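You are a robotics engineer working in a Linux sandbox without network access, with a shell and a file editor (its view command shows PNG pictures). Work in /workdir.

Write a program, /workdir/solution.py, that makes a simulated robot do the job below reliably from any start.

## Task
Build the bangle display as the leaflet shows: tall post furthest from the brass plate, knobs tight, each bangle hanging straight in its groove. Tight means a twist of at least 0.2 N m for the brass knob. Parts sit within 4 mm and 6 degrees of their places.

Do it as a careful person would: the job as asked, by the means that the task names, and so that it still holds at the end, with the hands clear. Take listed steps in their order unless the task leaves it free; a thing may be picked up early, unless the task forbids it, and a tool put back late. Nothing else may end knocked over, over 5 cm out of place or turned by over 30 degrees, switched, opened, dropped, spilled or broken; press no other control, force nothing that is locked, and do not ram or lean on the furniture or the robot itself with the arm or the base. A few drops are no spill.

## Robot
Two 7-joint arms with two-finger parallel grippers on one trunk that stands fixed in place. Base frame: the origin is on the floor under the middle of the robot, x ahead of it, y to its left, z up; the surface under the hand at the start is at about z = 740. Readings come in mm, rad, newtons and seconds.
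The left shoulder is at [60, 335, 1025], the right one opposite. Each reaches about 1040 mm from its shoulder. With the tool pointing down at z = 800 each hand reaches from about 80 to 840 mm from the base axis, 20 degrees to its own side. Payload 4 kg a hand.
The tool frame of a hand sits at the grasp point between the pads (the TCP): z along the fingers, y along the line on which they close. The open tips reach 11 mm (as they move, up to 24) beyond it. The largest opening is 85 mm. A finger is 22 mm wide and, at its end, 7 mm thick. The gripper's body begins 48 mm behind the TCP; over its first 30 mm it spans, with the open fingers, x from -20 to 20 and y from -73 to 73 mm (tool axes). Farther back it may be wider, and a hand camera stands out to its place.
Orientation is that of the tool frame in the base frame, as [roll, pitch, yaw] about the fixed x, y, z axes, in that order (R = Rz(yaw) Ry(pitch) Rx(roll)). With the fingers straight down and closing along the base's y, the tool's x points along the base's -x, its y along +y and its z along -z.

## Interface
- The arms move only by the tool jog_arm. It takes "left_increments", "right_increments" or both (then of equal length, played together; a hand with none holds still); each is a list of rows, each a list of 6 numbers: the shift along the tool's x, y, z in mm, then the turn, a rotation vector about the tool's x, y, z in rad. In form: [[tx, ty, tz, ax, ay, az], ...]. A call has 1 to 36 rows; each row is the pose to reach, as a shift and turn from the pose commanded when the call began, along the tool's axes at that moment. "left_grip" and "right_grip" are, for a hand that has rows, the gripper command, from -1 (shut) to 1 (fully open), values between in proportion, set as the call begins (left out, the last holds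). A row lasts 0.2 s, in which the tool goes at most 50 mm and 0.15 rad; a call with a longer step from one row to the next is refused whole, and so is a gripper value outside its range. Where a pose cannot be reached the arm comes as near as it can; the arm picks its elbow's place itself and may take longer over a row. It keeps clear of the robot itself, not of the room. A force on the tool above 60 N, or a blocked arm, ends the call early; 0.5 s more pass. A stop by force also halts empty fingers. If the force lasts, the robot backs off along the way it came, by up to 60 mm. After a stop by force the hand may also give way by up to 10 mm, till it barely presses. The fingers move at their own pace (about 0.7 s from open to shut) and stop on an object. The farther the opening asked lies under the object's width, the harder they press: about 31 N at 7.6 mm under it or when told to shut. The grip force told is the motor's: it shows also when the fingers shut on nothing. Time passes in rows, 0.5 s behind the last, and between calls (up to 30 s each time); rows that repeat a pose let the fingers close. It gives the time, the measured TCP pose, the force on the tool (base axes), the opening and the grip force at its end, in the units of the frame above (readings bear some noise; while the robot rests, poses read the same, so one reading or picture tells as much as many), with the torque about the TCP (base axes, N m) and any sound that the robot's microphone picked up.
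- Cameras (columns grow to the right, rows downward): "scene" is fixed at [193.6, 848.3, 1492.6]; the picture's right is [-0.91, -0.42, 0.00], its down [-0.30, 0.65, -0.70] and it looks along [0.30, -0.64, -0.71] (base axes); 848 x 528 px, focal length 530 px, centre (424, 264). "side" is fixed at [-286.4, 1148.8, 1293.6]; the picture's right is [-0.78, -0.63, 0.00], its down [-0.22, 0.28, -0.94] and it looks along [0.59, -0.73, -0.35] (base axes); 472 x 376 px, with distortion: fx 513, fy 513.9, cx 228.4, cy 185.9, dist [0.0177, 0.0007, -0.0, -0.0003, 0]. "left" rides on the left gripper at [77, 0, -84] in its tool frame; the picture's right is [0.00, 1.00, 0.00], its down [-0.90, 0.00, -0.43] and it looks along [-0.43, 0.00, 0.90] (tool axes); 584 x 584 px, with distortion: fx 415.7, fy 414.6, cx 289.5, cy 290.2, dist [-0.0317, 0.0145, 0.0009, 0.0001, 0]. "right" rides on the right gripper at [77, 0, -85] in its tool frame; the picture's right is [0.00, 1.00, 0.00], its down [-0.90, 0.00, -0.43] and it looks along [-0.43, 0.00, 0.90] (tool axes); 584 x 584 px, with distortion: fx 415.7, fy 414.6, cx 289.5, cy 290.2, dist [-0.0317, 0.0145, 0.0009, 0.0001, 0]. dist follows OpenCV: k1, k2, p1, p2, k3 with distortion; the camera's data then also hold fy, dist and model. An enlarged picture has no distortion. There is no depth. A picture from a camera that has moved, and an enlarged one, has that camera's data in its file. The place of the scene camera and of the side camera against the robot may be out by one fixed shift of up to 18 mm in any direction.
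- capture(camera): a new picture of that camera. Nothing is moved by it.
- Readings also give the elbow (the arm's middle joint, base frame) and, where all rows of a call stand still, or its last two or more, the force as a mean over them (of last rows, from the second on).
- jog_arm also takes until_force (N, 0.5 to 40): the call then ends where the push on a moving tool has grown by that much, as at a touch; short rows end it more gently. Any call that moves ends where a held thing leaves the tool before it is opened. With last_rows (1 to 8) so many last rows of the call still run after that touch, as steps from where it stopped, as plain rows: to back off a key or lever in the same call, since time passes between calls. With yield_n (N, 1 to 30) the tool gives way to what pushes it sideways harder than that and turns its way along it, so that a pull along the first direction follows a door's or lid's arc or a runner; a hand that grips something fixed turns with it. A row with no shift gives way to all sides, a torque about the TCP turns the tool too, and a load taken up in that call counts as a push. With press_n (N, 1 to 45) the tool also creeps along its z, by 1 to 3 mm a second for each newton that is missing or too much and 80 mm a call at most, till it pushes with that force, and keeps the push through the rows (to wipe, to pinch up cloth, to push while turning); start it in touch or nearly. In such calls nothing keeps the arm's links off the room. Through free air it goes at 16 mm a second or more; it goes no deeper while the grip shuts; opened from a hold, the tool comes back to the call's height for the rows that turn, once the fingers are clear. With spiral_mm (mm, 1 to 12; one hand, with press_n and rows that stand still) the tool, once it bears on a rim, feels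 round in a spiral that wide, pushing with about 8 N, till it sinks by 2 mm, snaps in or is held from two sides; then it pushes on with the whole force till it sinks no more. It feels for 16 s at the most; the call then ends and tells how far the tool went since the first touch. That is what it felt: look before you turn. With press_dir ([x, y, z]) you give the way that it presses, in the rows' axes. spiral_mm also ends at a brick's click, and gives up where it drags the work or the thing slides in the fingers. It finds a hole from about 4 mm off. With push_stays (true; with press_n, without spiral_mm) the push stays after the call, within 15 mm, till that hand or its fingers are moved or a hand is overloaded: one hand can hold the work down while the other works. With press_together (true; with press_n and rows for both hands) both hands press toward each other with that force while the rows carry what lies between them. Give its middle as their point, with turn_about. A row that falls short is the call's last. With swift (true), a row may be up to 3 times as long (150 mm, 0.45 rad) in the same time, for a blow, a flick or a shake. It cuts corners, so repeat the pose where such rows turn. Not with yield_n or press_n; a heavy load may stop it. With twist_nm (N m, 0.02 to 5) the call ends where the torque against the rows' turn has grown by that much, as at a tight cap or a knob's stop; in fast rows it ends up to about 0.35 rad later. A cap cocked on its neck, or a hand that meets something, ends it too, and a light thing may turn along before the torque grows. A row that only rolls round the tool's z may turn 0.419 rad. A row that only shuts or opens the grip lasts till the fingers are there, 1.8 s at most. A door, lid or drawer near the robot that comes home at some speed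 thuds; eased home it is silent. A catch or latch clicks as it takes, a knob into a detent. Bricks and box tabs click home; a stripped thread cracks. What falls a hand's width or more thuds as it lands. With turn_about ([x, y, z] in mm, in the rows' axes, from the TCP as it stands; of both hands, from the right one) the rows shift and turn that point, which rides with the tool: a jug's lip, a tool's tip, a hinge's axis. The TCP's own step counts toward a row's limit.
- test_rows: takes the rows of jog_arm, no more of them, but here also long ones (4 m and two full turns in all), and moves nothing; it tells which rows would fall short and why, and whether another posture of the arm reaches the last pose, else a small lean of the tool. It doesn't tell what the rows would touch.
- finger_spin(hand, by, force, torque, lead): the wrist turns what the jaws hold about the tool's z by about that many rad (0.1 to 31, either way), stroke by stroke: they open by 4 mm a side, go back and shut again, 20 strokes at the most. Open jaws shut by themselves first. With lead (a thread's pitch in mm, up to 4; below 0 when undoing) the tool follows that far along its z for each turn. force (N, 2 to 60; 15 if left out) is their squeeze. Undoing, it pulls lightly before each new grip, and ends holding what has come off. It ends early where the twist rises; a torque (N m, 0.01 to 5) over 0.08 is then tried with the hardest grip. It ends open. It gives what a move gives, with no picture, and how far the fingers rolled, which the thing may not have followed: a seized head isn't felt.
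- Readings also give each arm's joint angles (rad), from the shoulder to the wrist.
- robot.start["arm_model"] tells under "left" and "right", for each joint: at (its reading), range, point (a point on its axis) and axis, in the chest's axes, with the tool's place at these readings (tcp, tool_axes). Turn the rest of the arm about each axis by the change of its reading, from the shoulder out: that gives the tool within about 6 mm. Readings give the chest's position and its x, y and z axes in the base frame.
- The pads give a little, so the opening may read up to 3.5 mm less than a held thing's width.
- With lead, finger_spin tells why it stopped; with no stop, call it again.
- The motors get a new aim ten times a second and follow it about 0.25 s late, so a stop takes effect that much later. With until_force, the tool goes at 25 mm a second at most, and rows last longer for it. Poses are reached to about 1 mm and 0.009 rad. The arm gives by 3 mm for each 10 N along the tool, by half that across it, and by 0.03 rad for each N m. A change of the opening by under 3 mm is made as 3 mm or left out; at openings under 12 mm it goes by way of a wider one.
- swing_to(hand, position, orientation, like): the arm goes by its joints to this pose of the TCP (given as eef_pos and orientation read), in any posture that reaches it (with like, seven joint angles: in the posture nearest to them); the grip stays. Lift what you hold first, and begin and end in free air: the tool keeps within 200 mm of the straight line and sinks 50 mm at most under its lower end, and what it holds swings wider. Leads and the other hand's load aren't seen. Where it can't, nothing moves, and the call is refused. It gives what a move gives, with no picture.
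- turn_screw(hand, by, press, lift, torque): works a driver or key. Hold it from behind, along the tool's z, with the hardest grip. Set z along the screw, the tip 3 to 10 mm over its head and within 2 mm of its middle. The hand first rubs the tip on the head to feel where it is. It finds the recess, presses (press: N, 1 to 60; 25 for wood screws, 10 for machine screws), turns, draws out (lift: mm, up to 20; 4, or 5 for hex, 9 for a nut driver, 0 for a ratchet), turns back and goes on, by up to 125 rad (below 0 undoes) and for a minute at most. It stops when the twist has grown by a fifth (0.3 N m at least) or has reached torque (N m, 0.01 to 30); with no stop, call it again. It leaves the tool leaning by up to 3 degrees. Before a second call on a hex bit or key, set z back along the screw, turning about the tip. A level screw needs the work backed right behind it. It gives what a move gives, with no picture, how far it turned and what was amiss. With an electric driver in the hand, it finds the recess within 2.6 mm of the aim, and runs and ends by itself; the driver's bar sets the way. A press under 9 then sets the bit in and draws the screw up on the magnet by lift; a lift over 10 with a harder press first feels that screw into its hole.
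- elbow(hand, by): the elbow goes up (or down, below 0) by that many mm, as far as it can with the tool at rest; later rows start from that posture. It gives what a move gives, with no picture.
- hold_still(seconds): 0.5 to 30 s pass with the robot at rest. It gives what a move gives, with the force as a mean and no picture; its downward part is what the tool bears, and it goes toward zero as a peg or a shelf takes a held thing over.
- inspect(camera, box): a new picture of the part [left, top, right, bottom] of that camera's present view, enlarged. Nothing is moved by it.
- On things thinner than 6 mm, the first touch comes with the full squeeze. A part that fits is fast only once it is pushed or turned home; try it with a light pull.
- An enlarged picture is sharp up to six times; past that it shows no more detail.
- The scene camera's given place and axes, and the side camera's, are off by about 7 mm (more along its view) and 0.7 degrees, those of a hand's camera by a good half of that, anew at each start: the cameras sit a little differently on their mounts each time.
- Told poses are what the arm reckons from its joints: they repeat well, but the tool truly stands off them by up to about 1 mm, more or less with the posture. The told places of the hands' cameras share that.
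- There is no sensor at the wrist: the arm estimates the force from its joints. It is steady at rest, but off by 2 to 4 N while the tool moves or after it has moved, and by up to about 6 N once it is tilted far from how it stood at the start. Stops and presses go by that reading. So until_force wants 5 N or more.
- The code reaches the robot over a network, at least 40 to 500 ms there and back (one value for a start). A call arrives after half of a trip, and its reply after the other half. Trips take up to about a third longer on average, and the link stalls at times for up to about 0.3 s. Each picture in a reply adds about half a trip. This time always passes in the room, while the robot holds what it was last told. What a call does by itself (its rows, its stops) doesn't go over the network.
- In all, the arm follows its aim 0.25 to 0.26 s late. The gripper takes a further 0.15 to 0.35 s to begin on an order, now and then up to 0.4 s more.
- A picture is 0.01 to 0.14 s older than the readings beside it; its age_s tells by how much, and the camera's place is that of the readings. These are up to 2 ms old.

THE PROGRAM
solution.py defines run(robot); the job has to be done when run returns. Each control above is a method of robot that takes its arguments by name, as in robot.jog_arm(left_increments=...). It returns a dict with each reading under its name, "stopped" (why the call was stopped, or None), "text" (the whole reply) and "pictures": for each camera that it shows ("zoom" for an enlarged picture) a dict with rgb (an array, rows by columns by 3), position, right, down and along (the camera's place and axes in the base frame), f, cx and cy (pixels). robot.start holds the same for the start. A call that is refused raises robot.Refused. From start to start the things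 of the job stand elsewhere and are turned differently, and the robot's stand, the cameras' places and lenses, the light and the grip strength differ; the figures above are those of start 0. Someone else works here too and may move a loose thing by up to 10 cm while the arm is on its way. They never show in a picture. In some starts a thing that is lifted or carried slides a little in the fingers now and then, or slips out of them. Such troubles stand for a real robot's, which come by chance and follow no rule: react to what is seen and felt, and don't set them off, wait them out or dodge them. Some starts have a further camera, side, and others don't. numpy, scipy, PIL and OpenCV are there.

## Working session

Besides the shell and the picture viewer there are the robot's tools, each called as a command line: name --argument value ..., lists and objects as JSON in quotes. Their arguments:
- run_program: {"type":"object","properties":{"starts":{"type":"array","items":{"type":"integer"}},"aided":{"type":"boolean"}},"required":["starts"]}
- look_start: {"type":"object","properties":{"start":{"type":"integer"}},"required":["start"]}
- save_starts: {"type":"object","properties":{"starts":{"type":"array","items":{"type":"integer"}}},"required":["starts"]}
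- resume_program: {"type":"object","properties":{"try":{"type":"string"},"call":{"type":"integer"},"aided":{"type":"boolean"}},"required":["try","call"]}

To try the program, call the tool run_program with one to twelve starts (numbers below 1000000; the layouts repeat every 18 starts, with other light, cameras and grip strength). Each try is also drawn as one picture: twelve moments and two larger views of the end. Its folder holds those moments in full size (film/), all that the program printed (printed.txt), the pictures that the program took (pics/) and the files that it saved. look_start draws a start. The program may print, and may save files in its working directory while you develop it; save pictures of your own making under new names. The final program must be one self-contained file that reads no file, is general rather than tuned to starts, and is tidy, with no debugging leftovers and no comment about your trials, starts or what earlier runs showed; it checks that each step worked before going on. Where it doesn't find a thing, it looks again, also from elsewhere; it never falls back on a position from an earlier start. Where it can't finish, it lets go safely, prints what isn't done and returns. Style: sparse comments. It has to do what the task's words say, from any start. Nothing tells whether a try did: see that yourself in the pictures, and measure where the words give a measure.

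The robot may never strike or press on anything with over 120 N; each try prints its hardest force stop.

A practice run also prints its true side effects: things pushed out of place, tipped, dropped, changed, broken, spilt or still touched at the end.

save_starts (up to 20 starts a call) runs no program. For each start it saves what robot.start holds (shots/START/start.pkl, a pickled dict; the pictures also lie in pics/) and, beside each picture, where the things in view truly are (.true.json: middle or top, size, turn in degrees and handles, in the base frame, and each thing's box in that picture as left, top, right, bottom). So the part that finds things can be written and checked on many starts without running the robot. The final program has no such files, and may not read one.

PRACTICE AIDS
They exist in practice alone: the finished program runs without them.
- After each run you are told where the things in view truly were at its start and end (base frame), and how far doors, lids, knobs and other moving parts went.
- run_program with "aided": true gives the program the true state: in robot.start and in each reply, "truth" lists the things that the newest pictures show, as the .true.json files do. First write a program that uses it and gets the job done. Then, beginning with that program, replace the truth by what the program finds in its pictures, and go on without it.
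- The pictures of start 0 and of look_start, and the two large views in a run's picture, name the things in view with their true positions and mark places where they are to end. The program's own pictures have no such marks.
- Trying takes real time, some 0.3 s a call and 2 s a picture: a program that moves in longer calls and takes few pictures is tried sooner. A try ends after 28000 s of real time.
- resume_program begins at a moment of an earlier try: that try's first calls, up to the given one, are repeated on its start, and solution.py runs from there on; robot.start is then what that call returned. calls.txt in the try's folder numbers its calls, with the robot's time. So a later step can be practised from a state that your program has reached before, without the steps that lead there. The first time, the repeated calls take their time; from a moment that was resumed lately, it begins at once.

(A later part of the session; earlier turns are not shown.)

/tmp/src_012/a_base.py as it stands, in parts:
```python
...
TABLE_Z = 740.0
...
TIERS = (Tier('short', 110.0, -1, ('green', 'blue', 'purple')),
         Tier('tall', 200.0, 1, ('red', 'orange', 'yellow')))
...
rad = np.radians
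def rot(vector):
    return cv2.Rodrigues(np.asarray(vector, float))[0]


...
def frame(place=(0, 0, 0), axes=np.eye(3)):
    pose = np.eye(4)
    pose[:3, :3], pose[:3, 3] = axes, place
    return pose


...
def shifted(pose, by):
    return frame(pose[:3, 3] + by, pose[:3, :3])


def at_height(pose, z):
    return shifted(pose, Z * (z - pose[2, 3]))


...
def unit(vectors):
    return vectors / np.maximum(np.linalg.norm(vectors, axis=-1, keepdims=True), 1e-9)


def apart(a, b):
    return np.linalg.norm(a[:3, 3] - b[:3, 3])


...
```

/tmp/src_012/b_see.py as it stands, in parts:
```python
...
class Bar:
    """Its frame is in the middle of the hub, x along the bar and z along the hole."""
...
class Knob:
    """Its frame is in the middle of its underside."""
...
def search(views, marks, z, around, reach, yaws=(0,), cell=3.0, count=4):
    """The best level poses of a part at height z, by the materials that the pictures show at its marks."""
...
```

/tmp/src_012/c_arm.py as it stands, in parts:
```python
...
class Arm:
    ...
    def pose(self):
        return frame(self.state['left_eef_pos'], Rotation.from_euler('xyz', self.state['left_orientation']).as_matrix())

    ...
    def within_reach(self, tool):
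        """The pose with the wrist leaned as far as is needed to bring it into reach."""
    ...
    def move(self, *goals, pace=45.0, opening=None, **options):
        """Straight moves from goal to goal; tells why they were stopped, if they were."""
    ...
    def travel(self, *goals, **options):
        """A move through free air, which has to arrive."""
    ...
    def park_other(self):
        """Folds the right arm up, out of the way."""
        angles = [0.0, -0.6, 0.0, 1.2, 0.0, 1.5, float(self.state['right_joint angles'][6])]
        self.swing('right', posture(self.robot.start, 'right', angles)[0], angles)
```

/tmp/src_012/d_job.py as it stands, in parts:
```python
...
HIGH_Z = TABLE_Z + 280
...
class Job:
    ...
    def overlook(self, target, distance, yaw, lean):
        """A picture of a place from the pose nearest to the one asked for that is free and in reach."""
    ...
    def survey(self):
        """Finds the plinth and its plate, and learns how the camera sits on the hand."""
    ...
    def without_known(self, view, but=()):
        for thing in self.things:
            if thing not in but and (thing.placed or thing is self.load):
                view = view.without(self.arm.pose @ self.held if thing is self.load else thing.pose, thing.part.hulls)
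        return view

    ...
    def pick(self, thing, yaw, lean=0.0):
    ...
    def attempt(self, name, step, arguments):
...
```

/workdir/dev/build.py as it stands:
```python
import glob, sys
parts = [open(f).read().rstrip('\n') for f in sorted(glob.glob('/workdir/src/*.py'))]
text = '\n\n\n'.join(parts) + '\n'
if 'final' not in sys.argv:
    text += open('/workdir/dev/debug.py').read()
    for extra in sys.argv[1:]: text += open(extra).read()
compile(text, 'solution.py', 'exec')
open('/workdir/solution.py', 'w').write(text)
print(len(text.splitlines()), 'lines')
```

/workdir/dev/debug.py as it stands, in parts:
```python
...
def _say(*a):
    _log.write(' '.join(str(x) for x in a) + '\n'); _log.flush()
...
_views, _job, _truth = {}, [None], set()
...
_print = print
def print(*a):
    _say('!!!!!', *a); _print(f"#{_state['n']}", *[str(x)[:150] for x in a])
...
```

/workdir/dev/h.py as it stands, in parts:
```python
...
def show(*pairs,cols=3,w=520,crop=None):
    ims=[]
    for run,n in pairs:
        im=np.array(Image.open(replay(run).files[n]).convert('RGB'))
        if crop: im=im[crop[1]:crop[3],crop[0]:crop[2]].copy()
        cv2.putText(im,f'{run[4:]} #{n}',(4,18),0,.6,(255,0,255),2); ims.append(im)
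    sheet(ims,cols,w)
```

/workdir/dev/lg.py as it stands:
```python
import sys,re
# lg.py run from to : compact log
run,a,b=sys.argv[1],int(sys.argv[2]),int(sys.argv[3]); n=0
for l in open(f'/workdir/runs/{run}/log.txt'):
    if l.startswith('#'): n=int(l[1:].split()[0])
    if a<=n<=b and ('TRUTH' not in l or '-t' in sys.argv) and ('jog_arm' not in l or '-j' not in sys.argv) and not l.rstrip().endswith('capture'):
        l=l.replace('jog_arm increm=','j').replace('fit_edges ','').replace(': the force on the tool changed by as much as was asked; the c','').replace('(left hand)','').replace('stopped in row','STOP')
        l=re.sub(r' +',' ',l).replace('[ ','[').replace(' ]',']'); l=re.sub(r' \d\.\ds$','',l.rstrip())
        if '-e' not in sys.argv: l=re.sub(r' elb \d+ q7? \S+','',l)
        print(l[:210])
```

```bash
cd /workdir && python3 dev/build.py final && for s in 36 37 39 43 46; do echo "## $s"; grep -n -E "DROPPED|!!!!|capture" runs/013_start$s/log.txt | awk -F: '{print $2 $3}' | tr '\n' ';' | sed 's/ capture *;/;/g' | cut -c1-1200; echo; done; python3 dev/lg.py 013_start36 1 75 -e | grep -v -E "^ " | cut -c1-200 | tail -50
```

```text
1435 lines
## 36
#4 6.8;#6 9.1;#9 16.5;#11 21.3;#13 24.6;#15 27.9;!!!!! the hand has no room there;!!!!! the hand has no room there;#17 33.0;DROPPED post [393.4 312.9 949.6];#26 46.8;#28 50.8;#30 55.4;!!!!! swing_to was refused it found no way there; nothing moved;!!!!! swing_to was refused it found no way there; nothing moved;!!!!! swing_to was refused it found no way there; nothing moved;!!!!! swing_to was refused it found no way there; nothing moved;

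## 37
#4 6.3;#6 8.2;#9 15.3;#11 19.7;#13 22.6;#15 25.7;!!!!! the hand has no room there;!!!!! the hand has no room there;#17 30.6;DROPPED post [506.4 242.  960.6];#26 43.9;#28 47.7;#30 52.0;DROPPED post [ 568.5  288.1 1039.9];#39 63.8;#41 67.4;#43 70.5;#45 73.3;DROPPED green bangle [ 465.2 -146.9  996.2];#54 86.8;#56 90.5;#58 92.4;DROPPED red bangle [551.2  96.5 931.7];#67 108.4;#69 112.1;#71 114.2;DROPPED yellow bangle [566.7  47.5 968.6];#80 128.2;#82 131.9;

## 39
#4 6.4;#6 8.7;#9 16.4;#11 21.2;#13 24.8;#15 28.2;!!!!! the hand has no room there;!!!!! the hand has no room there;#17 33.2;DROPPED post [538.9 177.4 947.8];#26 48.2;#28 52.3;#30 56.8;DROPPED post [ 574.1  293.  1055.6];#39 70.1;#41 74.2;#43 77.8;#45 80.8;DROPPED green bangle [ 479. -160.  968.];#54 96.2;#56 100.2;#58 102.7;DROPPED red bangle [560.9 114.9 998.4];#67 119.1;#69 123.2;#71 125.8;DROPPED yellow bangle [564.2 -37.  979.5];#80 140.7;#82 144.8;

## 43
#4 6.5;#6 8.5;#9 15.5;#11 20.0;#13 22.9;#15 26.0;!!!!! the hand has no room there;!!!!! the hand has no room there;#17 30.9;DROPPED post [405.8 298.9 958.5];#26 43.7;#28 47.4;#30 51.5;DROPPED post [ 492.5  202.6 1027.8];#40 65.2;#42 68.9;#44 71.8;#46 74.5;DROPPED green bangle [ 372.  -132.4  927.5];#56 91.5;#58 95.2;#60 97.1;DROPPED red bangle [444.2  68.7 980.3];#69 111.6;#71 115.3;#73 117.4;DROPPED yellow bangle [489.7  60.7 921.6];#82 131.4;#84 135.1;

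## 46
#4 5.9;#6 8.3;#9 15.9;#11 20.8;#13 24.3;#15 27.8;!!!!! the hand has no room there;!!!!! the hand has no room there;#17 32.8;DROPPED post [514.8 245.1 961.9];#26 47.9;#28 52.0;#30 56.5;DROPPED post [ 560.7  254.7 1035.7];#39 71.2;#41 75.3;#43 78.6;#45 81.8;DROPPED green bangle [ 420.2 -122.   980.6];#54 97.5;#56 101.6;#58 103.9;DROPPED red bangle [464.5  34.  933.2];#67 121.3;#69 125.4;#71 127.7;DROPPED yellow bangle [543.2  88.3 923.8];#80 143.8;#82 147.9;

#1 3.5 swing_to positi=[267.0565252438994, -328.46895651893067, 1475.3374632315147] like=[0.0, -0.6, 0.0, 1.2, 0.0, 1.5, 2.674] orient=[2.485047352763425, 0.8796371662062215, 2.356274379465313] -> [51
#2 4.8 j3 grip=1.0 -> [512.6 180.6 1070.1] yaw 0 lean 0 off [-0.2 0.2 0.1] F [0.2 -0.6 -2.] o 85.1 elb 1372 q -0.3,0.6,-1.1,1.2,0.5,1.6,2.4
#3 6.8 j7 -> [313.7 117.3 1093.3] yaw 11 lean 5 off [-0.1 0.1 -0.8] F [0.5 0.7 -0.3] o 85.1 elb 1444 q -0.4,0.1,-1.3,1.7,0.2,1.4,2.1
#5 9.1 j6 -> [316.9 110.7 1050.3] yaw 30 lean 10 off [-0.4 0.2 -0.6] F [0.8 1.1 0.] o 85.1 elb 1439 q -0.2,0.2,-1.2,1.8,0.4,1.3,1.5
#7 14.8 j24 -> [459.9 188. 1050.4] yaw 180 lean 14 off [-0.2 0.4 -0.5] F [-1.3 -0.9 -1.] o 85.1 elb 1440 q -0.0,0.2,-0.5,1.7,0.2,1.1,-0.6
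#8 16.5 j5 -> [469.3 192.5 1032.7] yaw 190 lean 15 off [0. -0. -0.1] F [0. 1.3 -0.6] o 85.1 elb 1438 q 0.0,0.2,-0.5,1.7,0.3,1.0,-0.8
#10 21.3 j19 -> [471.7 96.2 1047.1] yaw 100 lean 0 off [0.2 -0.4 -0.1] F [1.2 -0.4 -0.7] o 85.1 elb 1389 q 0.0,0.5,-0.9,1.3,0.4,1.5,0.5
#12 24.6 j9 -> [401.4 371.5 1118.7] yaw 80 lean 10 off [-0.3 -0.3 0.3] F [0.4 -0.1 0.1] o 85.1 elb 1435 q -1.1,0.2,-1.1,1.5,0.0,1.6,1.8
#14 27.9 j12 -> [457.8 397.4 1118.5] yaw 150 lean 10 off [0.7 -0.3 0.1] F [-1.5 1.7 -0.5] o 85.1 elb 1439 q -0.9,0.2,-0.8,1.5,0.0,1.4,0.7
!!!!! the hand has no room there
!!!!! the hand has no room there
#16 33.0 j12 grip=-0.15 -> [351.7 405.1 950.7] yaw 91 lean 0 off [0.1 0.1 -0.] F [2. 0.6 -1.4] o 35.9 elb 1437 q -1.1,0.2,-1.0,2.1,0.2,1.0,1.6
#18 34.3 j2 -> [351.8 403.7 934.9] yaw 91 lean 0 off [-0.3 -0.1 0.3] F [-0.6 0.8 -0.8] o 35.9 elb 1434 q -1.1,0.3,-1.0,2.1,0.3,0.9,1.5
#19 37.0 j10 until_=7 -> [352.5 404.4 884.7] yaw 91 lean 0 off [0.4 0.6 0.1] F [-0.5 -0.1 -1.] o 35.9 elb 1419 q -0.9,0.4,-0.9,2.2,0.4,0.8,1.4
#20 38.5 j1 grip=-1.0 -> [352.5 404.4 884.8] yaw 91 lean 0 off [0.4 0.6 0.2] F [-0.6 -0.1 -1.] o 14.1 elb 1419 q -0.9,0.4,-0.9,2.2,0.4,0.8,1.4
#21 40.1 j5 -> [352.6 404.2 929.7] yaw 91 lean 0 off [0.5 0.4 0.1] F [-0.2 1.1 -1.1] o 14.1 elb 1432 q -1.0,0.3,-0.9,2.1,0.3,0.9,1.5
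#22 41.8 j5 -> [393.3 312.5 949.3] yaw 90 lean 0 off [-0.1 -0.4 -0.3] F [0.5 -0.1 -0.4] o 14.1 elb 1427 q -0.7,0.3,-0.9,2.0,0.3,1.0,1.2
#23 43.5 j5 grip=1.0 -> [417.9 258.5 949.6] yaw 90 lean 0 off [-0. 0.4 0.] F [0.5 0.5 -1.6] o 85.1 elb 1415 q -0.5,0.4,-0.9,1.9,0.4,1.0,1.0
DROPPED post [393.4 312.9 949.6]
#24 45.1 j5 -> [417.5 258.1 1070.1] yaw 90 lean 0 off [-0.4 -0.4 0.1] F [0.6 -1.1 -0.6] o 85.1 elb 1434 q -0.6,0.3,-1.0,1.6,0.2,1.4,1.1
#25 46.8 j5 -> [393.7 320.5 1013.5] yaw 90 lean 20 off [0.3 0.1 0.5] F [-1.8 0. -1.5] o 85.1 elb 1428 q -1.1,0.3,-1.0,1.8,-0.1,1.2,1.7
#27 50.8 j15 -> [386.5 312.9 1012.7] yaw 180 lean 20 off [0.6 0. -0.3] F [0.8 0.2 -1.2] o 85.1 elb 1409 q -1.4,-0.4,-1.0,2.1,-0.6,1.0,0.7
#29 55.4 j17 grip=-0.15 -> [501.6 406.2 1041.4] yaw 92 lean 0 off [-0.4 -0.2 0.3] F [0.4 -0.6 -1.5] o 36.5 elb 1395 q -2.7,-0.5,-2.2,1.4,-0.4,1.4,2.1
#31 56.9 j2 -> [502.2 405. 1024.9] yaw 91 lean 0 off [0.1 -0.4 -0.1] F [0.5 -0.9 -1.7] o 36.5 elb 1393 q -2.7,-0.5,-2.2,1.5,-0.4,1.4,2.2
#32 59.8 j11 until_=7 -> [502.2 405.5 974.4] yaw 91 lean 0 off [0.1 0.1 -0.6] F [-1. -0.4 0.5] o 36.5 elb 1385 q -2.8,-0.5,-2.2,1.6,-0.4,1.3,2.2
#33 61.3 j1 grip=-1.0 -> [502.1 405.6 974.8] yaw 91 lean 0 off [0. 0.2 -0.2] F [-1.3 -0.5 0.8] o 14.1 elb 1385 q -2.8,-0.5,-2.2,1.6,-0.4,1.3,2.2
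#34 62.9 j5 -> [502. 405.7 1020.3] yaw 91 lean 0 off [-0.1 0.3 0.3] F [0.6 1.3 -2.6] o 14.1 elb 1393 q -2.7,-0.5,-2.2,1.5,-0.4,1.4,2.2
#35 64.6 j5 -> [501.8 406.3 1139.9] yaw 91 lean 0 off [-0.2 0.6 -0.1] F [0.4 -0.1 -1.8] o 14.1 elb 1403 q -2.8,-0.4,-2.2,1.1,-0.4,1.7,2.1
#36 64.6 swing_to positi=[435.113461337556, 395.61755128767624, 1160.0] like=[np.float64(-0.15883952114680736), 0.3, 0.0, 1.4, 0.0, 1.4, np.float64(-4.960524086056721e-16)] orient=[3.141592653589793, 
!!!!! swing_to was refused: it found no way there; nothing moved
#37 65.8 j2 -> [501.8 406.2 1139.8] yaw 91 lean 0 off [0. -0.1 -0.2] F [0.3 -0.2 -1.7] o 14.1 elb 1403 q -2.8,-0.4,-2.2,1.1,-0.4,1.7,2.1
#38 65.8 swing_to positi=[435.12671390631334, 395.53476197121853, 1160.0] like=[np.float64(-0.15861888084328857), 0.3, 0.0, 1.4, 0.0, 1.4, np.float64(0.0)] orient=[3.141592653589793, 0.0, 0.1586188808
!!!!! swing_to was refused: it found no way there; nothing moved
#39 67.1 j2 -> [501.8 406.2 1139.8] yaw 91 lean 0 off [0. 0. -0.2] F [0.4 -0.1 -1.7] o 14.1 elb 1403 q -2.8,-0.4,-2.2,1.1,-0.4,1.7,2.1
#40 67.1 swing_to positi=[435.12671390631334, 395.53476197121853, 1160.0] like=[np.float64(-0.15861888084328857), 0.3, 0.0, 1.4, 0.0, 1.4, np.float64(0.0)] orient=[3.141592653589793, 0.0, 0.1586188808
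!!!!! swing_to was refused: it found no way there; nothing moved
#41 68.3 j2 -> [501.8 406.2 1139.8] yaw 91 lean 0 off [0. 0. -0.2] F [0.4 -0.1 -1.7] o 14.1 elb 1403 q -2.8,-0.4,-2.2,1.1,-0.4,1.7,2.1
#42 68.3 swing_to positi=[435.12671390631334, 395.53476197121853, 1160.0] like=[np.float64(-0.15861888084328857), 0.3, 0.0, 1.4, 0.0, 1.4, np.float64(0.0)] orient=[3.141592653589793, 0.0, 0.1586188808
!!!!! swing_to was refused: it found no way there; nothing moved
```

```bash
cd /workdir && python3 dev/sum.py 012 | cut -c1-120 | grep -v -E "Ring|green|red|blue|orange|purple|yellow" | head -90; for r in 012_start22 012_start25 012_start31; do n=$(grep -B1 -m1 "slipped out" runs/$r/log.txt | head -1 | sed 's/#\([0-9]*\).*/\1/'); echo "## $r $n"; python3 dev/lg.py $r $((n-3)) $n | cut -c1-220; done
```

```text
## 012_start18
  #45 tall post HELD [-2.6 -0.  -0.6] [-0.2, -0.6, 0.4]
  #46 tall post HELD [-2.3  0.2 -2.9] [-0.1, -0.5, 0.5]
## 012_start19
  #23 short post HELD [-2.7  1.  -0.5] [-0.0, -0.4, 0.4]
  #24 short post HELD [-2.2  1.2 -2.3] [0.1, -0.4, 0.7]
  #44 tall post HELD [-2.6  0.6  0.9] [-0.2, -0.4, -0.1]
## 012_start20
  #23 short post HELD [-2.3  1.1  0.3] [0.1, -0.4, -0.2]
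  #40 tall post HELD [ 0.7  0.7 -3.1] [-0.0, 0.6, -0.1]
  #41 tall post HELD [ 0.1  1.  -2.3] [0.0, 0.4, 0.1]
  #153 tall knob Knob q0.13 d[6.9 1.6 0. ]
  #153 tall knob !!!!! the tall knob: the knob is not where it was
## 012_start21
  #24 short post HELD [-0.5  0.2 -2.6] [0.2, -0.2, -0.1]
## 012_start22
  #24 short post HELD [-0.4 -0.  -2.6] [-0.2, 0.1, 0.1]
  #59 short bar !!!!! the short bar: it slipped out of the fingers
  #72 short bar !!!!! the short bar: the fingers missed the bar
  #79 short bar !!!!! the short bar: the fingers missed the bar
  #86 short bar !!!!! the short bar: the fingers missed the bar
  #87 short bar !!!!! Not done: the short bar, the tall bar, the short knob, the tall knob, straightening 
## 012_start23
  #24 short post FreePost q0.69 d[ -2.    0.1 -13.2]
  #24 short post HELD [ 1.4  0.1 13.2] [0.1, 1.2, -0.1]
  #25 short post HELD [ 1.7  0.4 11.7] [0.2, 1.5, 0.2]
  #30 short post spiral=4 -> [432.5 153.2 914.2] yaw 82 lean 1 off [ 3.1 -2.7 -3.8] F [0.  1.  8.8] o 14.0 
  #32 short post spiral=6 -> [437.2 155.2 909. ] yaw 86 lean 2 off [ 4.9  2.5 -4.5] F [-1.8  0.5 10.2] o 14
  #34 short post !!!!! the short post: the post does not go home
  #36 short post FreePost q0.41 d[-9.6 -1.1 -1.2]
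  #36 short post FreePost q0.51 d[-29.1  -1.6  -4.4]
  #36 short post HELD [30.9 -1.2 15.3] [-0.3, 13.3, 0.5]
  #37 short post FreePost q0.29 d[0.1 0.1 0. ]
  #37 short post FreePost q0.25 d[ 1.9  0.4 -4.4]
  #37 short post !!!!! the short post: the post cannot be made out in the hand
  #39 short post FreePost q0.52 d[-11.8  -2.9   0.9]
  #39 short post HELD [42.2 -4.2 11.7] [-1.2, 17.7, 0.9]
  #40 short post FreePost q0.33 d[ 0.6 -0.1 -0.9]
  #40 short post FreePost q0.33 d[-19.9   1.1   1. ]
  #40 short post !!!!! the short post: the post cannot be made out in the hand
  #42 short post FreePost q0.40 d[-13.9  -1.5   1.5]
  #42 short post FreePost q0.47 d[-12.8  -2.4  -1.6]
  #42 short post HELD [54.8 -6.8  9.3] [-2.3, 23.9, 0.8]
  #43 short post FreePost q0.33 d[ 0.5 -0.4 -0.4]
  #43 short post FreePost q0.40 d[-18.3   1.4  -3.5]
  #43 short post HELD [73.  -5.7  5.1] [-1.9, 29.2, 1.0]
  #43 short post Socket q0.00 d[0. 0. 0.]
  #49 short post Post q0.34 d[ 0.3 -0.4  2.8]
  #49 short post !!!!! the short post: the post is not where it was
  #50 short post !!!!! Not done: the short post, the tall post, the short bar, the tall bar, the short knob
## 012_start25
  #28 short post HELD [-1.1 -0.1 -3. ] [-0.2, -0.1, 0.2]
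  #48 tall post HELD [-0.4  0.  -2.5] [-0.0, -0.0, 0.5]
  #88 tall bar !!!!! the tall bar: it slipped out of the fingers
  #99 tall bar !!!!! the tall bar: the fingers met something at the bar
  #101 tall bar Bar q0.24 d[ 0.2  6.7 -5.7]
  #101 tall bar !!!!! the tall bar: the bar is not where it was
  #119 tall bar HELD [0.8 0.2 3.3] [0.1, 1.0, 0.2]
## 012_start26
  #24 short post HELD [-1.1  0.1 -2.6] [0.2, -0.2, 0.2]
  #43 tall post HELD [-1.9 -0.4 -2.5] [0.0, -0.4, -0.1]
## 012_start27
  #24 short post HELD [-0.6  0.7 -2.7] [0.0, -0.1, 0.0]
  #41 tall post HELD [ 0.1  1.7 -2.6] [0.2, 0.1, -0.1]
  #92 short knob Knob q1.00 d[-5.3  1.1  0.4]
## 012_start29
  #65 short bar HELD [-0.8  0.3  9.3] [0.4, 2.9, 0.0]
  #161 tall knob Knob q1.00 d[-4.4  3.1  0.2]
  #167 tall knob HELD [ 2.9 -0.7  2.1] [0.0, -0.1, 0.0]
## 012_start31
  #160 tall knob !!!!! the tall knob: it slipped out of the fingers
## 012_start32
  #154 tall knob Knob q0.98 d[-3.5  3.6  0.2]
## 012_start22 59
#56 84.6 j8 until_=7 -> [380.2 444.3 775.5] yaw 182 lean 0 off [0.6 1.1 -0.3] F [-0.5 0.1 -0.4] o 52.0
#57 86.0 j1 grip=-1.0 -> [379.9 444.1 775.8] yaw 182 lean 0 off [0.3 0.9 0.] F [-0.3 0.1 -1.1] o 40.0
#58 87.7 j5 -> [380. 444.1 836.4] yaw 182 lean 0 off [0.4 0.9 0.6] F [1.2 0.6 -1.1] o 40.0
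#59 89.0 j17 -> [377.4 361. 889.8] yaw 155 lean 0 off [0. 0. 0.] F [0. 1. 1.3] o 0.0 STOP 5 : the held thing left the tool; the commanded pose is now the
!!!!! the short bar: it slipped out of the fingers
## 012_start25 88
#85 155.7 j2 -> [484.4 590.9 810.4] yaw 172 lean 0 off [1.1 -0.5 0.3] F [-1.4 0.7 0.4] o 52.4
#86 158.1 j8 until_=7 -> [484. 590.5 774.8] yaw 172 lean 0 off [0.7 -0.9 0.7] F [-0.8 1.1 1.9] o 52.4
#87 160.3 j1 grip=-1.0 -> [484.2 591.1 775.2] yaw 172 lean 0 off [0.9 -0.3 1.1] F [-0.4 0.9 3.9] o 40.0
#88 162.0 j5 -> [484.1 590.8 835.] yaw 172 lean 0 off [0. 0. 0.] F [-1.9 0.9 -2.7] o 29.6 STOP 5 : the held thing left the tool; the commanded pose is now the
!!!!! the tall bar: it slipped out of the fingers
## 012_start31 160
#157 322.7 j2 -> [432.7 395. 822.2] yaw 180 lean 0 off [-0. -0.6 0.2] F [-1.7 -1.1 2.] o 37.4
#158 324.6 j6 until_=7 -> [433.5 395.6 796.2] yaw 180 lean 0 off [0.8 -0. 0.2] F [0. 0.4 0.9] o 37.4
#159 325.9 j1 grip=-1.0 -> [433.3 395.3 796.3] yaw 180 lean 0 off [0.6 -0.3 0.3] F [-0.1 0.3 1.2] o 25.9
#160 327.4 j3 -> [432.5 395.2 831.2] yaw 180 lean 0 off [0. 0. 0.] F [-0.3 0. -0.7] o 0.0 STOP 3 : the held thing left the tool; the commanded pose is now the
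!!!!! the tall knob: it slipped out of the fingers
```

View /workdir/start0/pics/000_scene.png

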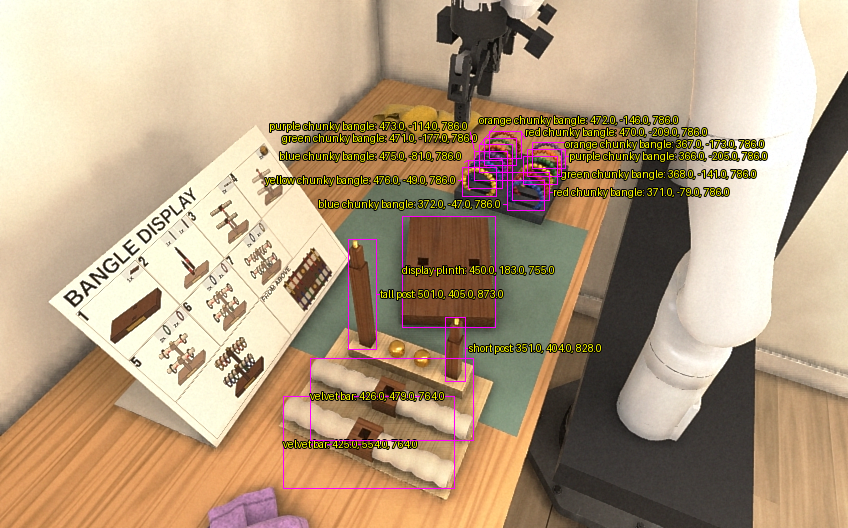

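```bash
cd /workdir/dev && python3 -c "
from h import *
show(('013_start37',41),('013_start43',42),('013_start46',41),('013_start37',82),('013_start39',82),('013_start43',84),('013_start46',82),('013_start39',56),('013_start46',56),cols=3,w=500)"
```

```text
(no output)
```

View /tmp/m1.png

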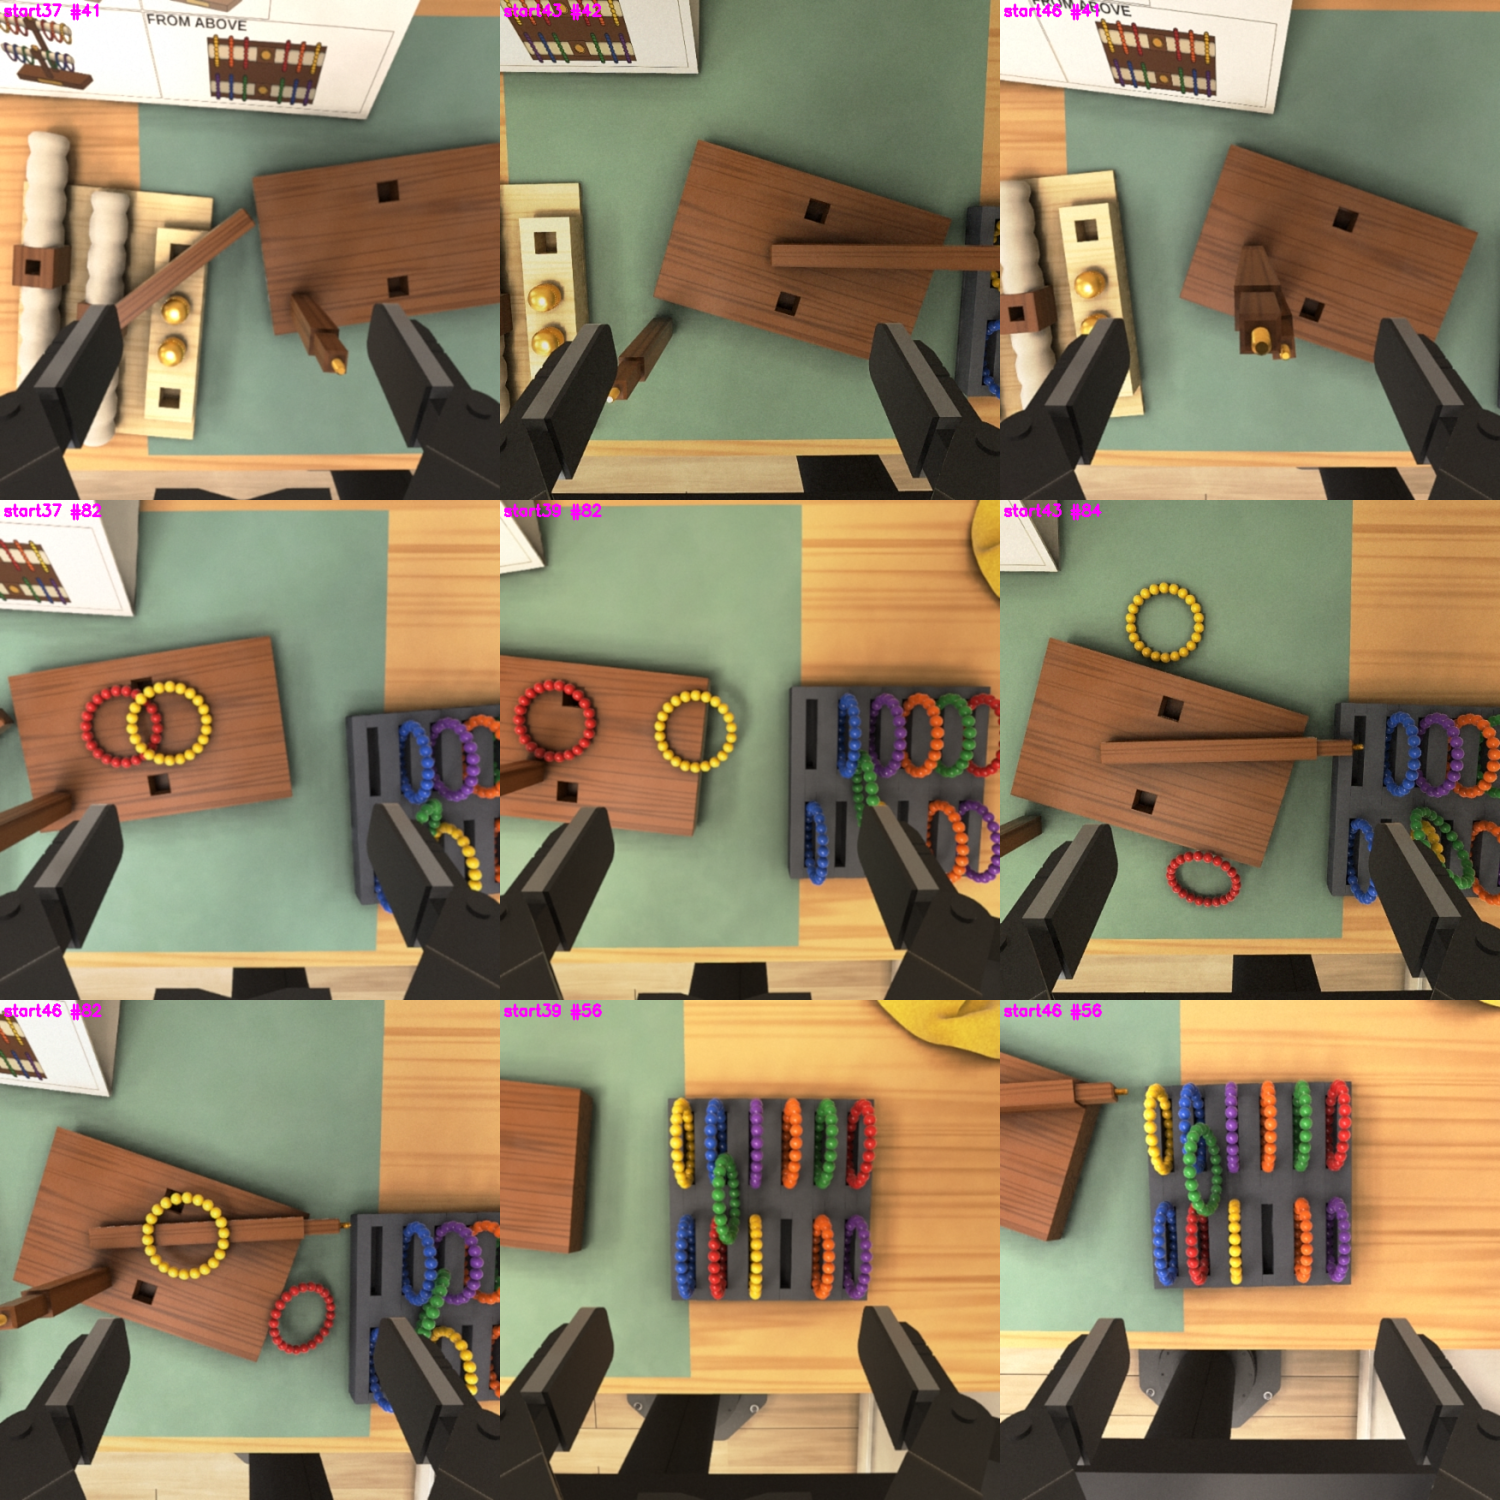

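```bash
cd /workdir && cat > dev/e_drop2.py <<'EOF'


def run(robot):
    J = _job[0] = Job(robot); arm = J.arm
    arm.wound_up = lambda: False
    try:
        arm.park_other(); J.survey()
        for tier in TIERS: J.attempt('post', J.set_post, (tier,))
        rng = np.random.default_rng(int(J.plinth[0, 3] * 100))
        mid = J.plinth[:3, 3]
        def drop(thing, k):
            J.pick(thing, 180)
            here = arm.pose[:3, 3]
            way = unit((mid - here) * (1, 1, 0))
            if k: arm.move(shifted(arm.aim, rng.uniform(20, 70) * Z + way * rng.uniform(0, 30)))
            arm.holding = None
            t = arm.aim
            arm.move(frame(t[:3, 3] + way * rng.uniform(10, 50) + 20 * Z, rot(Z * rad(-20)) @ t[:3, :3]), opening=85, pace=rng.uniform(8, 20))
            J.load = None; J.things.remove(thing); place = arm.pose[:3, 3].copy()
            _say('DROPPED', thing.part.kind, place)
            arm.travel(arm.within_reach(at_height(arm.pose, HIGH_Z + 50)))
            place[2] = TABLE_Z
            views = [J.overlook(place, 380, y, 20) for y in (90, 180)]
            views = [J.without_known(v) for v in views]
            part = thing.part
            fits = [f for z in ((743, 756, 770) if part.kind == 'knob' else (760, 775, 790)) for f in search(views, part.marks, z, place, 200, part.yaws, part.cell, 3)]
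            fits = [f for f in fits if all(apart(f.pose, t.pose) > 22 for t in J.things if t.part.kind == part.kind)]
            best = max(fits, key=lambda f: f.quality); _say('AT', best.pose[:3, 3], best.quality)
            for y in (180, 90):
                J.overlook(best.pose[:3, 3] + 10 * Z, 230, y, 10)
        for part in (Knob(), Knob(), Bar(), Bar()):
            try:
                known = [t for t in J.things if t.part.kind == part.kind and not t.placed]
                if known: drop(known[0], len(known) % 2)
            except Trouble as t: print(t)
    except Exception:
        _say(_tb.format_exc()); _print(_tb.format_exc()[-500:])
EOF
python3 dev/build.py dev/e_drop2.py
```

```text
1537 lines
```

run_program --starts '[36,37,39,43,46,18]' --aided true

```text
start 36: the program ran to its end; ended at 202 s after 122 calls; force stops 0; side effects: none; picture: runs/014_start36/film.png
truly, at the start (base frame, mm): display plinth middle [450.0, 183.0, 755.0], turned -68.0 degrees; short post middle [352.0, 404.0, 828.0], turned -89.0 degrees; velvet bar middle [425.0, 554.0, 764.0], turned 1.0 degrees; green chunky bangle middle [368.0, -141.0, 786.0], turned -92.0 degrees; green chunky bangle middle [471.0, -177.0, 786.0], turned -92.0 degrees; blue chunky bangle middle [475.0, -81.0, 786.0], turned -92.0 degrees; blue chunky bangle middle [372.0, -47.0, 786.0], turned -92.0 degrees; purple chunky bangle middle [366.0, -205.0, 786.0], turned -92.0 degrees; purple chunky bangle middle [473.0, -115.0, 786.0], turned -92.0 degrees; tall post middle [502.0, 405.0, 873.0], turned -89.0 degrees; velvet bar middle [426.0, 479.0, 764.0], turned 1.0 degrees; red chunky bangle middle [371.0, -79.0, 786.0], turned -92.0 degrees; red chunky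 bangle middle [470.0, -209.0, 786.0], turned -92.0 degrees; orange chunky bangle middle [472.0, -146.0, 786.0], turned -92.0 degrees; orange chunky bangle middle [367.0, -173.0, 786.0], turned -92.0 degrees; yellow chunky bangle middle [476.0, -49.0, 786.0], turned -92.0 degrees
truly, at the end (base frame, mm): display plinth middle [450.0, 183.0, 755.0], turned -68.0 degrees; short post middle [406.0, 165.0, 827.0], turned -68.0 degrees; velvet bar middle [426.0, 526.0, 764.0], turned -2.0 degrees; green chunky bangle middle [368.0, -141.0, 786.0], turned -92.0 degrees; green chunky bangle middle [471.0, -177.0, 786.0], turned -92.0 degrees; blue chunky bangle middle [475.0, -81.0, 786.0], turned -92.0 degrees; blue chunky bangle middle [372.0, -47.0, 786.0], turned -92.0 degrees; purple chunky bangle middle [366.0, -205.0, 786.0], turned -92.0 degrees; purple chunky bangle middle [473.0, -115.0, 786.0], turned -92.0 degrees; tall post middle [494.0, 201.0, 872.0], turned -68.0 degrees; velvet bar middle [427.0, 467.0, 764.0], turned -6.0 degrees; red chunky bangle middle [371.0, -79.0, 786.0], turned -92.0 degrees; red chunky bangle middle [470.0, -209.0, 786.0], turned -92.0 degrees; orange chunky bangle middle [472.0, -146.0, 786.0], turned -92.0 degrees; orange chunky bangle middle [367.0, -173.0, 786.0], turned -92.0 degrees; yellow chunky bangle middle [476.0, -49.0, 786.0], turned -92.0 degrees

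start 37: the program ran to its end; ended at 188 s after 126 calls; force stops 0; side effects: none; picture: runs/014_start37/film.png
truly, at the start (base frame, mm): display plinth middle [579.0, 141.0, 755.0], turned -82.0 degrees; short post middle [415.0, 367.0, 828.0], turned -95.0 degrees; velvet bar middle [554.0, 494.0, 764.0], turned 174.0 degrees; green chunky bangle middle [456.0, -185.0, 786.0], turned -85.0 degrees; green chunky bangle middle [563.0, -209.0, 786.0], turned -85.0 degrees; blue chunky bangle middle [555.0, -113.0, 786.0], turned -85.0 degrees; blue chunky bangle middle [449.0, -90.0, 786.0], turned -85.0 degrees; purple chunky bangle middle [461.0, -249.0, 786.0], turned -85.0 degrees; purple chunky bangle middle [558.0, -146.0, 786.0], turned -85.0 degrees; tall post middle [564.0, 353.0, 873.0], turned -95.0 degrees; velvet bar middle [497.0, 434.0, 764.0], turned -5.0 degrees; red chunky bangle middle [451.0, -122.0, 786.0], turned -85.0 degrees; red chunky bangle middle [565.0, -240.0, 786.0], turned -85.0 degrees; orange chunky bangle middle [560.0, -178.0, 786.0], turned -85.0 degrees; orange chunky bangle middle [459.0, -217.0, 786.0], turned -85.0 degrees; yellow chunky bangle middle [553.0, -81.0, 786.0], turned -85.0 degrees
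truly, at the end (base frame, mm): display plinth middle [579.0, 141.0, 755.0], turned -82.0 degrees; short post middle [532.0, 134.0, 827.0], turned -82.0 degrees; velvet bar middle [554.0, 478.0, 764.0], turned 172.0 degrees; green chunky bangle middle [456.0, -185.0, 786.0], turned -85.0 degrees; green chunky bangle middle [563.0, -209.0, 786.0], turned -85.0 degrees; blue chunky bangle middle [555.0, -113.0, 786.0], turned -85.0 degrees; blue chunky bangle middle [449.0, -90.0, 786.0], turned -85.0 degrees; purple chunky bangle middle [461.0, -249.0, 786.0], turned -85.0 degrees; purple chunky bangle middle [558.0, -146.0, 786.0], turned -85.0 degrees; tall post middle [627.0, 148.0, 872.0], turned -82.0 degrees; velvet bar middle [497.0, 430.0, 764.0], turned -9.0 degrees; red chunky bangle middle [451.0, -122.0, 786.0], turned -85.0 degrees; red chunky bangle middle [565.0, -240.0, 786.0], turned -85.0 degrees; orange chunky bangle middle [560.0, -178.0, 786.0], turned -85.0 degrees; orange chunky bangle middle [459.0, -217.0, 786.0], turned -85.0 degrees; yellow chunky bangle middle [553.0, -81.0, 786.0], turned -85.0 degrees

start 39: the program ran to its end; ended at 210 s after 124 calls; force stops 0; side effects: none; picture: runs/014_start39/film.png
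truly, at the start (base frame, mm): display plinth middle [569.0, 133.0, 755.0], turned -97.0 degrees; short post middle [428.0, 351.0, 828.0], turned -84.0 degrees; velvet bar middle [469.0, 528.0, 764.0], turned 23.0 degrees; green chunky bangle middle [472.0, -202.0, 786.0], turned -90.0 degrees; green chunky bangle middle [576.0, -234.0, 786.0], turned -90.0 degrees; blue chunky bangle middle [576.0, -138.0, 786.0], turned -90.0 degrees; blue chunky bangle middle [473.0, -107.0, 786.0], turned -90.0 degrees; purple chunky bangle middle [472.0, -266.0, 786.0], turned -90.0 degrees; purple chunky bangle middle [576.0, -172.0, 786.0], turned -90.0 degrees; tall post middle [577.0, 366.0, 873.0], turned -84.0 degrees; velvet bar middle [495.0, 433.0, 764.0], turned 6.0 degrees; red chunky bangle middle [472.0, -139.0, 786.0], turned -90.0 degrees; red chunky bangle middle [576.0, -266.0, 786.0], turned -90.0 degrees; orange chunky bangle middle [576.0, -204.0, 786.0], turned -90.0 degrees; orange chunky bangle middle [472.0, -234.0, 786.0], turned -90.0 degrees; yellow chunky bangle middle [577.0, -106.0, 786.0], turned -90.0 degrees
truly, at the end (base frame, mm): display plinth middle [569.0, 133.0, 755.0], turned -97.0 degrees; short post middle [521.0, 139.0, 827.0], turned -97.0 degrees; velvet bar middle [470.0, 526.0, 764.0], turned 21.0 degrees; green chunky bangle middle [472.0, -202.0, 786.0], turned -90.0 degrees; green chunky bangle middle [576.0, -234.0, 786.0], turned -90.0 degrees; blue chunky bangle middle [576.0, -138.0, 786.0], turned -90.0 degrees; blue chunky bangle middle [473.0, -107.0, 786.0], turned -90.0 degrees; purple chunky bangle middle [472.0, -266.0, 786.0], turned -90.0 degrees; purple chunky bangle middle [576.0, -172.0, 786.0], turned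 -90.0 degrees; tall post middle [616.0, 128.0, 872.0], turned -96.0 degrees; velvet bar middle [500.0, 411.0, 764.0], turned 1.0 degrees; red chunky bangle middle [472.0, -139.0, 786.0], turned -90.0 degrees; red chunky bangle middle [576.0, -266.0, 786.0], turned -90.0 degrees; orange chunky bangle middle [576.0, -204.0, 786.0], turned -90.0 degrees; orange chunky bangle middle [472.0, -234.0, 786.0], turned -90.0 degrees; yellow chunky bangle middle [577.0, -106.0, 786.0], turned -90.0 degrees

start 43: the program ran to its end; ended at 182 s after 118 calls; force stops 0; side effects: none; picture: runs/014_start43/film.png
truly, at the start (base frame, mm): display plinth middle [491.0, 145.0, 755.0], turned -107.0 degrees; short post middle [356.0, 395.0, 828.0], turned -89.0 degrees; velvet bar middle [484.0, 593.0, 761.0], turned 172.0 degrees; green chunky bangle middle [389.0, -148.0, 786.0], turned -91.0 degrees; green chunky bangle middle [492.0, -182.0, 786.0], turned -91.0 degrees; blue chunky bangle middle [494.0, -86.0, 786.0], turned -91.0 degrees; blue chunky bangle middle [390.0, -54.0, 786.0], turned -91.0 degrees; purple chunky bangle middle [388.0, -212.0, 786.0], turned -91.0 degrees; purple chunky bangle middle [493.0, -120.0, 786.0], turned -91.0 degrees; tall post middle [506.0, 397.0, 873.0], turned -89.0 degrees; velvet bar middle [430.0, 471.0, 764.0], turned 1.0 degrees; red chunky bangle middle [390.0, -86.0, 786.0], turned -91.0 degrees; red chunky bangle middle [492.0, -214.0, 786.0], turned -91.0 degrees; orange chunky bangle middle [493.0, -152.0, 786.0], turned -91.0 degrees; orange chunky bangle middle [388.0, -180.0, 786.0], turned -91.0 degrees; yellow chunky bangle middle [494.0, -54.0, 786.0], turned -91.0 degrees
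truly, at the end (base frame, mm): display plinth middle [491.0, 145.0, 755.0], turned -107.0 degrees; short post middle [445.0, 159.0, 827.0], turned -107.0 degrees; velvet bar middle [485.0, 599.0, 758.0], turned 176.0 degrees; green chunky bangle middle [389.0, -148.0, 786.0], turned -91.0 degrees; green chunky bangle middle [492.0, -182.0, 786.0], turned -91.0 degrees; blue chunky bangle middle [494.0, -86.0, 786.0], turned -91.0 degrees; blue chunky bangle middle [390.0, -54.0, 786.0], turned -91.0 degrees; purple chunky bangle middle [388.0, -212.0, 786.0], turned -91.0 degrees; purple chunky bangle middle [493.0, -120.0, 786.0], turned -91.0 degrees; tall post middle [537.0, 131.0, 872.0], turned -107.0 degrees; velvet bar middle [433.0, 465.0, 764.0], turned 8.0 degrees; red chunky bangle middle [390.0, -86.0, 786.0], turned -91.0 degrees; red chunky bangle middle [492.0, -214.0, 786.0], turned -91.0 degrees; orange chunky bangle middle [493.0, -152.0, 786.0], turned -91.0 degrees; orange chunky bangle middle [388.0, -180.0, 786.0], turned -91.0 degrees; yellow chunky bangle middle [494.0, -54.0, 786.0], turned -91.0 degrees

start 46: the program ran to its end; ended at 260 s after 138 calls; force stops 0; side effects: none; picture: runs/014_start46/film.png
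truly, at the start (base frame, mm): display plinth middle [550.0, 178.0, 755.0], turned -109.0 degrees; short post middle [434.0, 403.0, 828.0], turned -84.0 degrees; velvet bar middle [494.0, 560.0, 764.0], turned 6.0 degrees; green chunky bangle middle [434.0, -139.0, 786.0], turned -88.0 degrees; green chunky bangle middle [539.0, -168.0, 786.0], turned -88.0 degrees; blue chunky bangle middle [537.0, -72.0, 786.0], turned -88.0 degrees; blue chunky bangle middle [432.0, -44.0, 786.0], turned -88.0 degrees; purple chunky bangle middle [436.0, -203.0, 786.0], turned -88.0 degrees; purple chunky bangle middle [537.0, -105.0, 786.0], turned -88.0 degrees; tall post middle [584.0, 418.0, 873.0], turned -84.0 degrees; velvet bar middle [502.0, 485.0, 764.0], turned 6.0 degrees; red chunky bangle middle [433.0, -76.0, 786.0], turned -88.0 degrees; red chunky bangle middle [540.0, -200.0, 786.0], turned -88.0 degrees; orange chunky bangle middle [538.0, -137.0, 786.0], turned -88.0 degrees; orange chunky bangle middle [435.0, -171.0, 786.0], turned -88.0 degrees; yellow chunky bangle middle [536.0, -40.0, 786.0], turned -88.0 degrees
truly, at the end (base frame, mm): display plinth middle [550.0, 178.0, 755.0], turned -109.0 degrees; short post middle [504.0, 193.0, 827.0], turned -109.0 degrees; velvet bar middle [498.0, 539.0, 764.0], turned -2.0 degrees; green chunky bangle middle [434.0, -139.0, 786.0], turned -88.0 degrees; green chunky bangle middle [539.0, -168.0, 786.0], turned -88.0 degrees; blue chunky bangle middle [537.0, -72.0, 786.0], turned -88.0 degrees; blue chunky bangle middle [432.0, -44.0, 786.0], turned -88.0 degrees; purple chunky bangle middle [436.0, -203.0, 786.0], turned -88.0 degrees; purple chunky bangle middle [537.0, -105.0, 786.0], turned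 -88.0 degrees; tall post middle [595.0, 162.0, 872.0], turned -109.0 degrees; velvet bar middle [503.0, 478.0, 764.0], turned -2.0 degrees; red chunky bangle middle [433.0, -76.0, 786.0], turned -88.0 degrees; red chunky bangle middle [540.0, -200.0, 786.0], turned -88.0 degrees; orange chunky bangle middle [538.0, -137.0, 786.0], turned -88.0 degrees; orange chunky bangle middle [435.0, -171.0, 786.0], turned -88.0 degrees; yellow chunky bangle middle [536.0, -40.0, 786.0], turned -88.0 degrees
#58 post: the post does not go home

start 18: the program ran to its end; ended at 183 s after 120 calls; force stops 0; side effects: none; picture: runs/014_start18/film.png
truly, at the start (base frame, mm): display plinth middle [450.0, 183.0, 755.0], turned -68.0 degrees; short post middle [351.0, 404.0, 828.0], turned -89.0 degrees; velvet bar middle [425.0, 554.0, 764.0], turned 1.0 degrees; green chunky bangle middle [368.0, -141.0, 786.0], turned -92.0 degrees; green chunky bangle middle [471.0, -177.0, 786.0], turned -92.0 degrees; blue chunky bangle middle [475.0, -81.0, 786.0], turned -92.0 degrees; blue chunky bangle middle [372.0, -47.0, 786.0], turned -92.0 degrees; purple chunky bangle middle [366.0, -205.0, 786.0], turned -92.0 degrees; purple chunky bangle middle [473.0, -114.0, 786.0], turned -92.0 degrees; tall post middle [501.0, 405.0, 873.0], turned -89.0 degrees; velvet bar middle [426.0, 479.0, 764.0], turned 1.0 degrees; red chunky bangle middle [371.0, -79.0, 786.0], turned -92.0 degrees; red chunky bangle middle [470.0, -209.0, 786.0], turned -92.0 degrees; orange chunky bangle middle [472.0, -146.0, 786.0], turned -92.0 degrees; orange chunky bangle middle [367.0, -173.0, 786.0], turned -92.0 degrees; yellow chunky bangle middle [476.0, -49.0, 786.0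], turned -92.0 degrees
truly, at the end (base frame, mm): display plinth middle [450.0, 183.0, 755.0], turned -68.0 degrees; short post middle [406.0, 165.0, 827.0], turned -68.0 degrees; velvet bar middle [427.0, 529.0, 764.0], turned -4.0 degrees; green chunky bangle middle [368.0, -141.0, 786.0], turned -92.0 degrees; green chunky bangle middle [471.0, -177.0, 786.0], turned -92.0 degrees; blue chunky bangle middle [475.0, -81.0, 786.0], turned -92.0 degrees; blue chunky bangle middle [372.0, -47.0, 786.0], turned -92.0 degrees; purple chunky bangle middle [366.0, -205.0, 786.0], turned -92.0 degrees; purple chunky bangle middle [473.0, -114.0, 786.0], turned -92.0 degrees; tall post middle [494.0, 201.0, 872.0], turned -68.0 degrees; velvet bar middle [427.0, 471.0, 764.0], turned -3.0 degrees; red chunky bangle middle [371.0, -79.0, 786.0], turned -92.0 degrees; red chunky bangle middle [470.0, -209.0, 786.0], turned -92.0 degrees; orange chunky bangle middle [472.0, -146.0, 786.0], turned -92.0 degrees; orange chunky bangle middle [367.0, -173.0, 786.0], turned -92.0 degrees; yellow chunky bangle middle [476.0, -49.0, 786.0], turned -92.0 degrees
```

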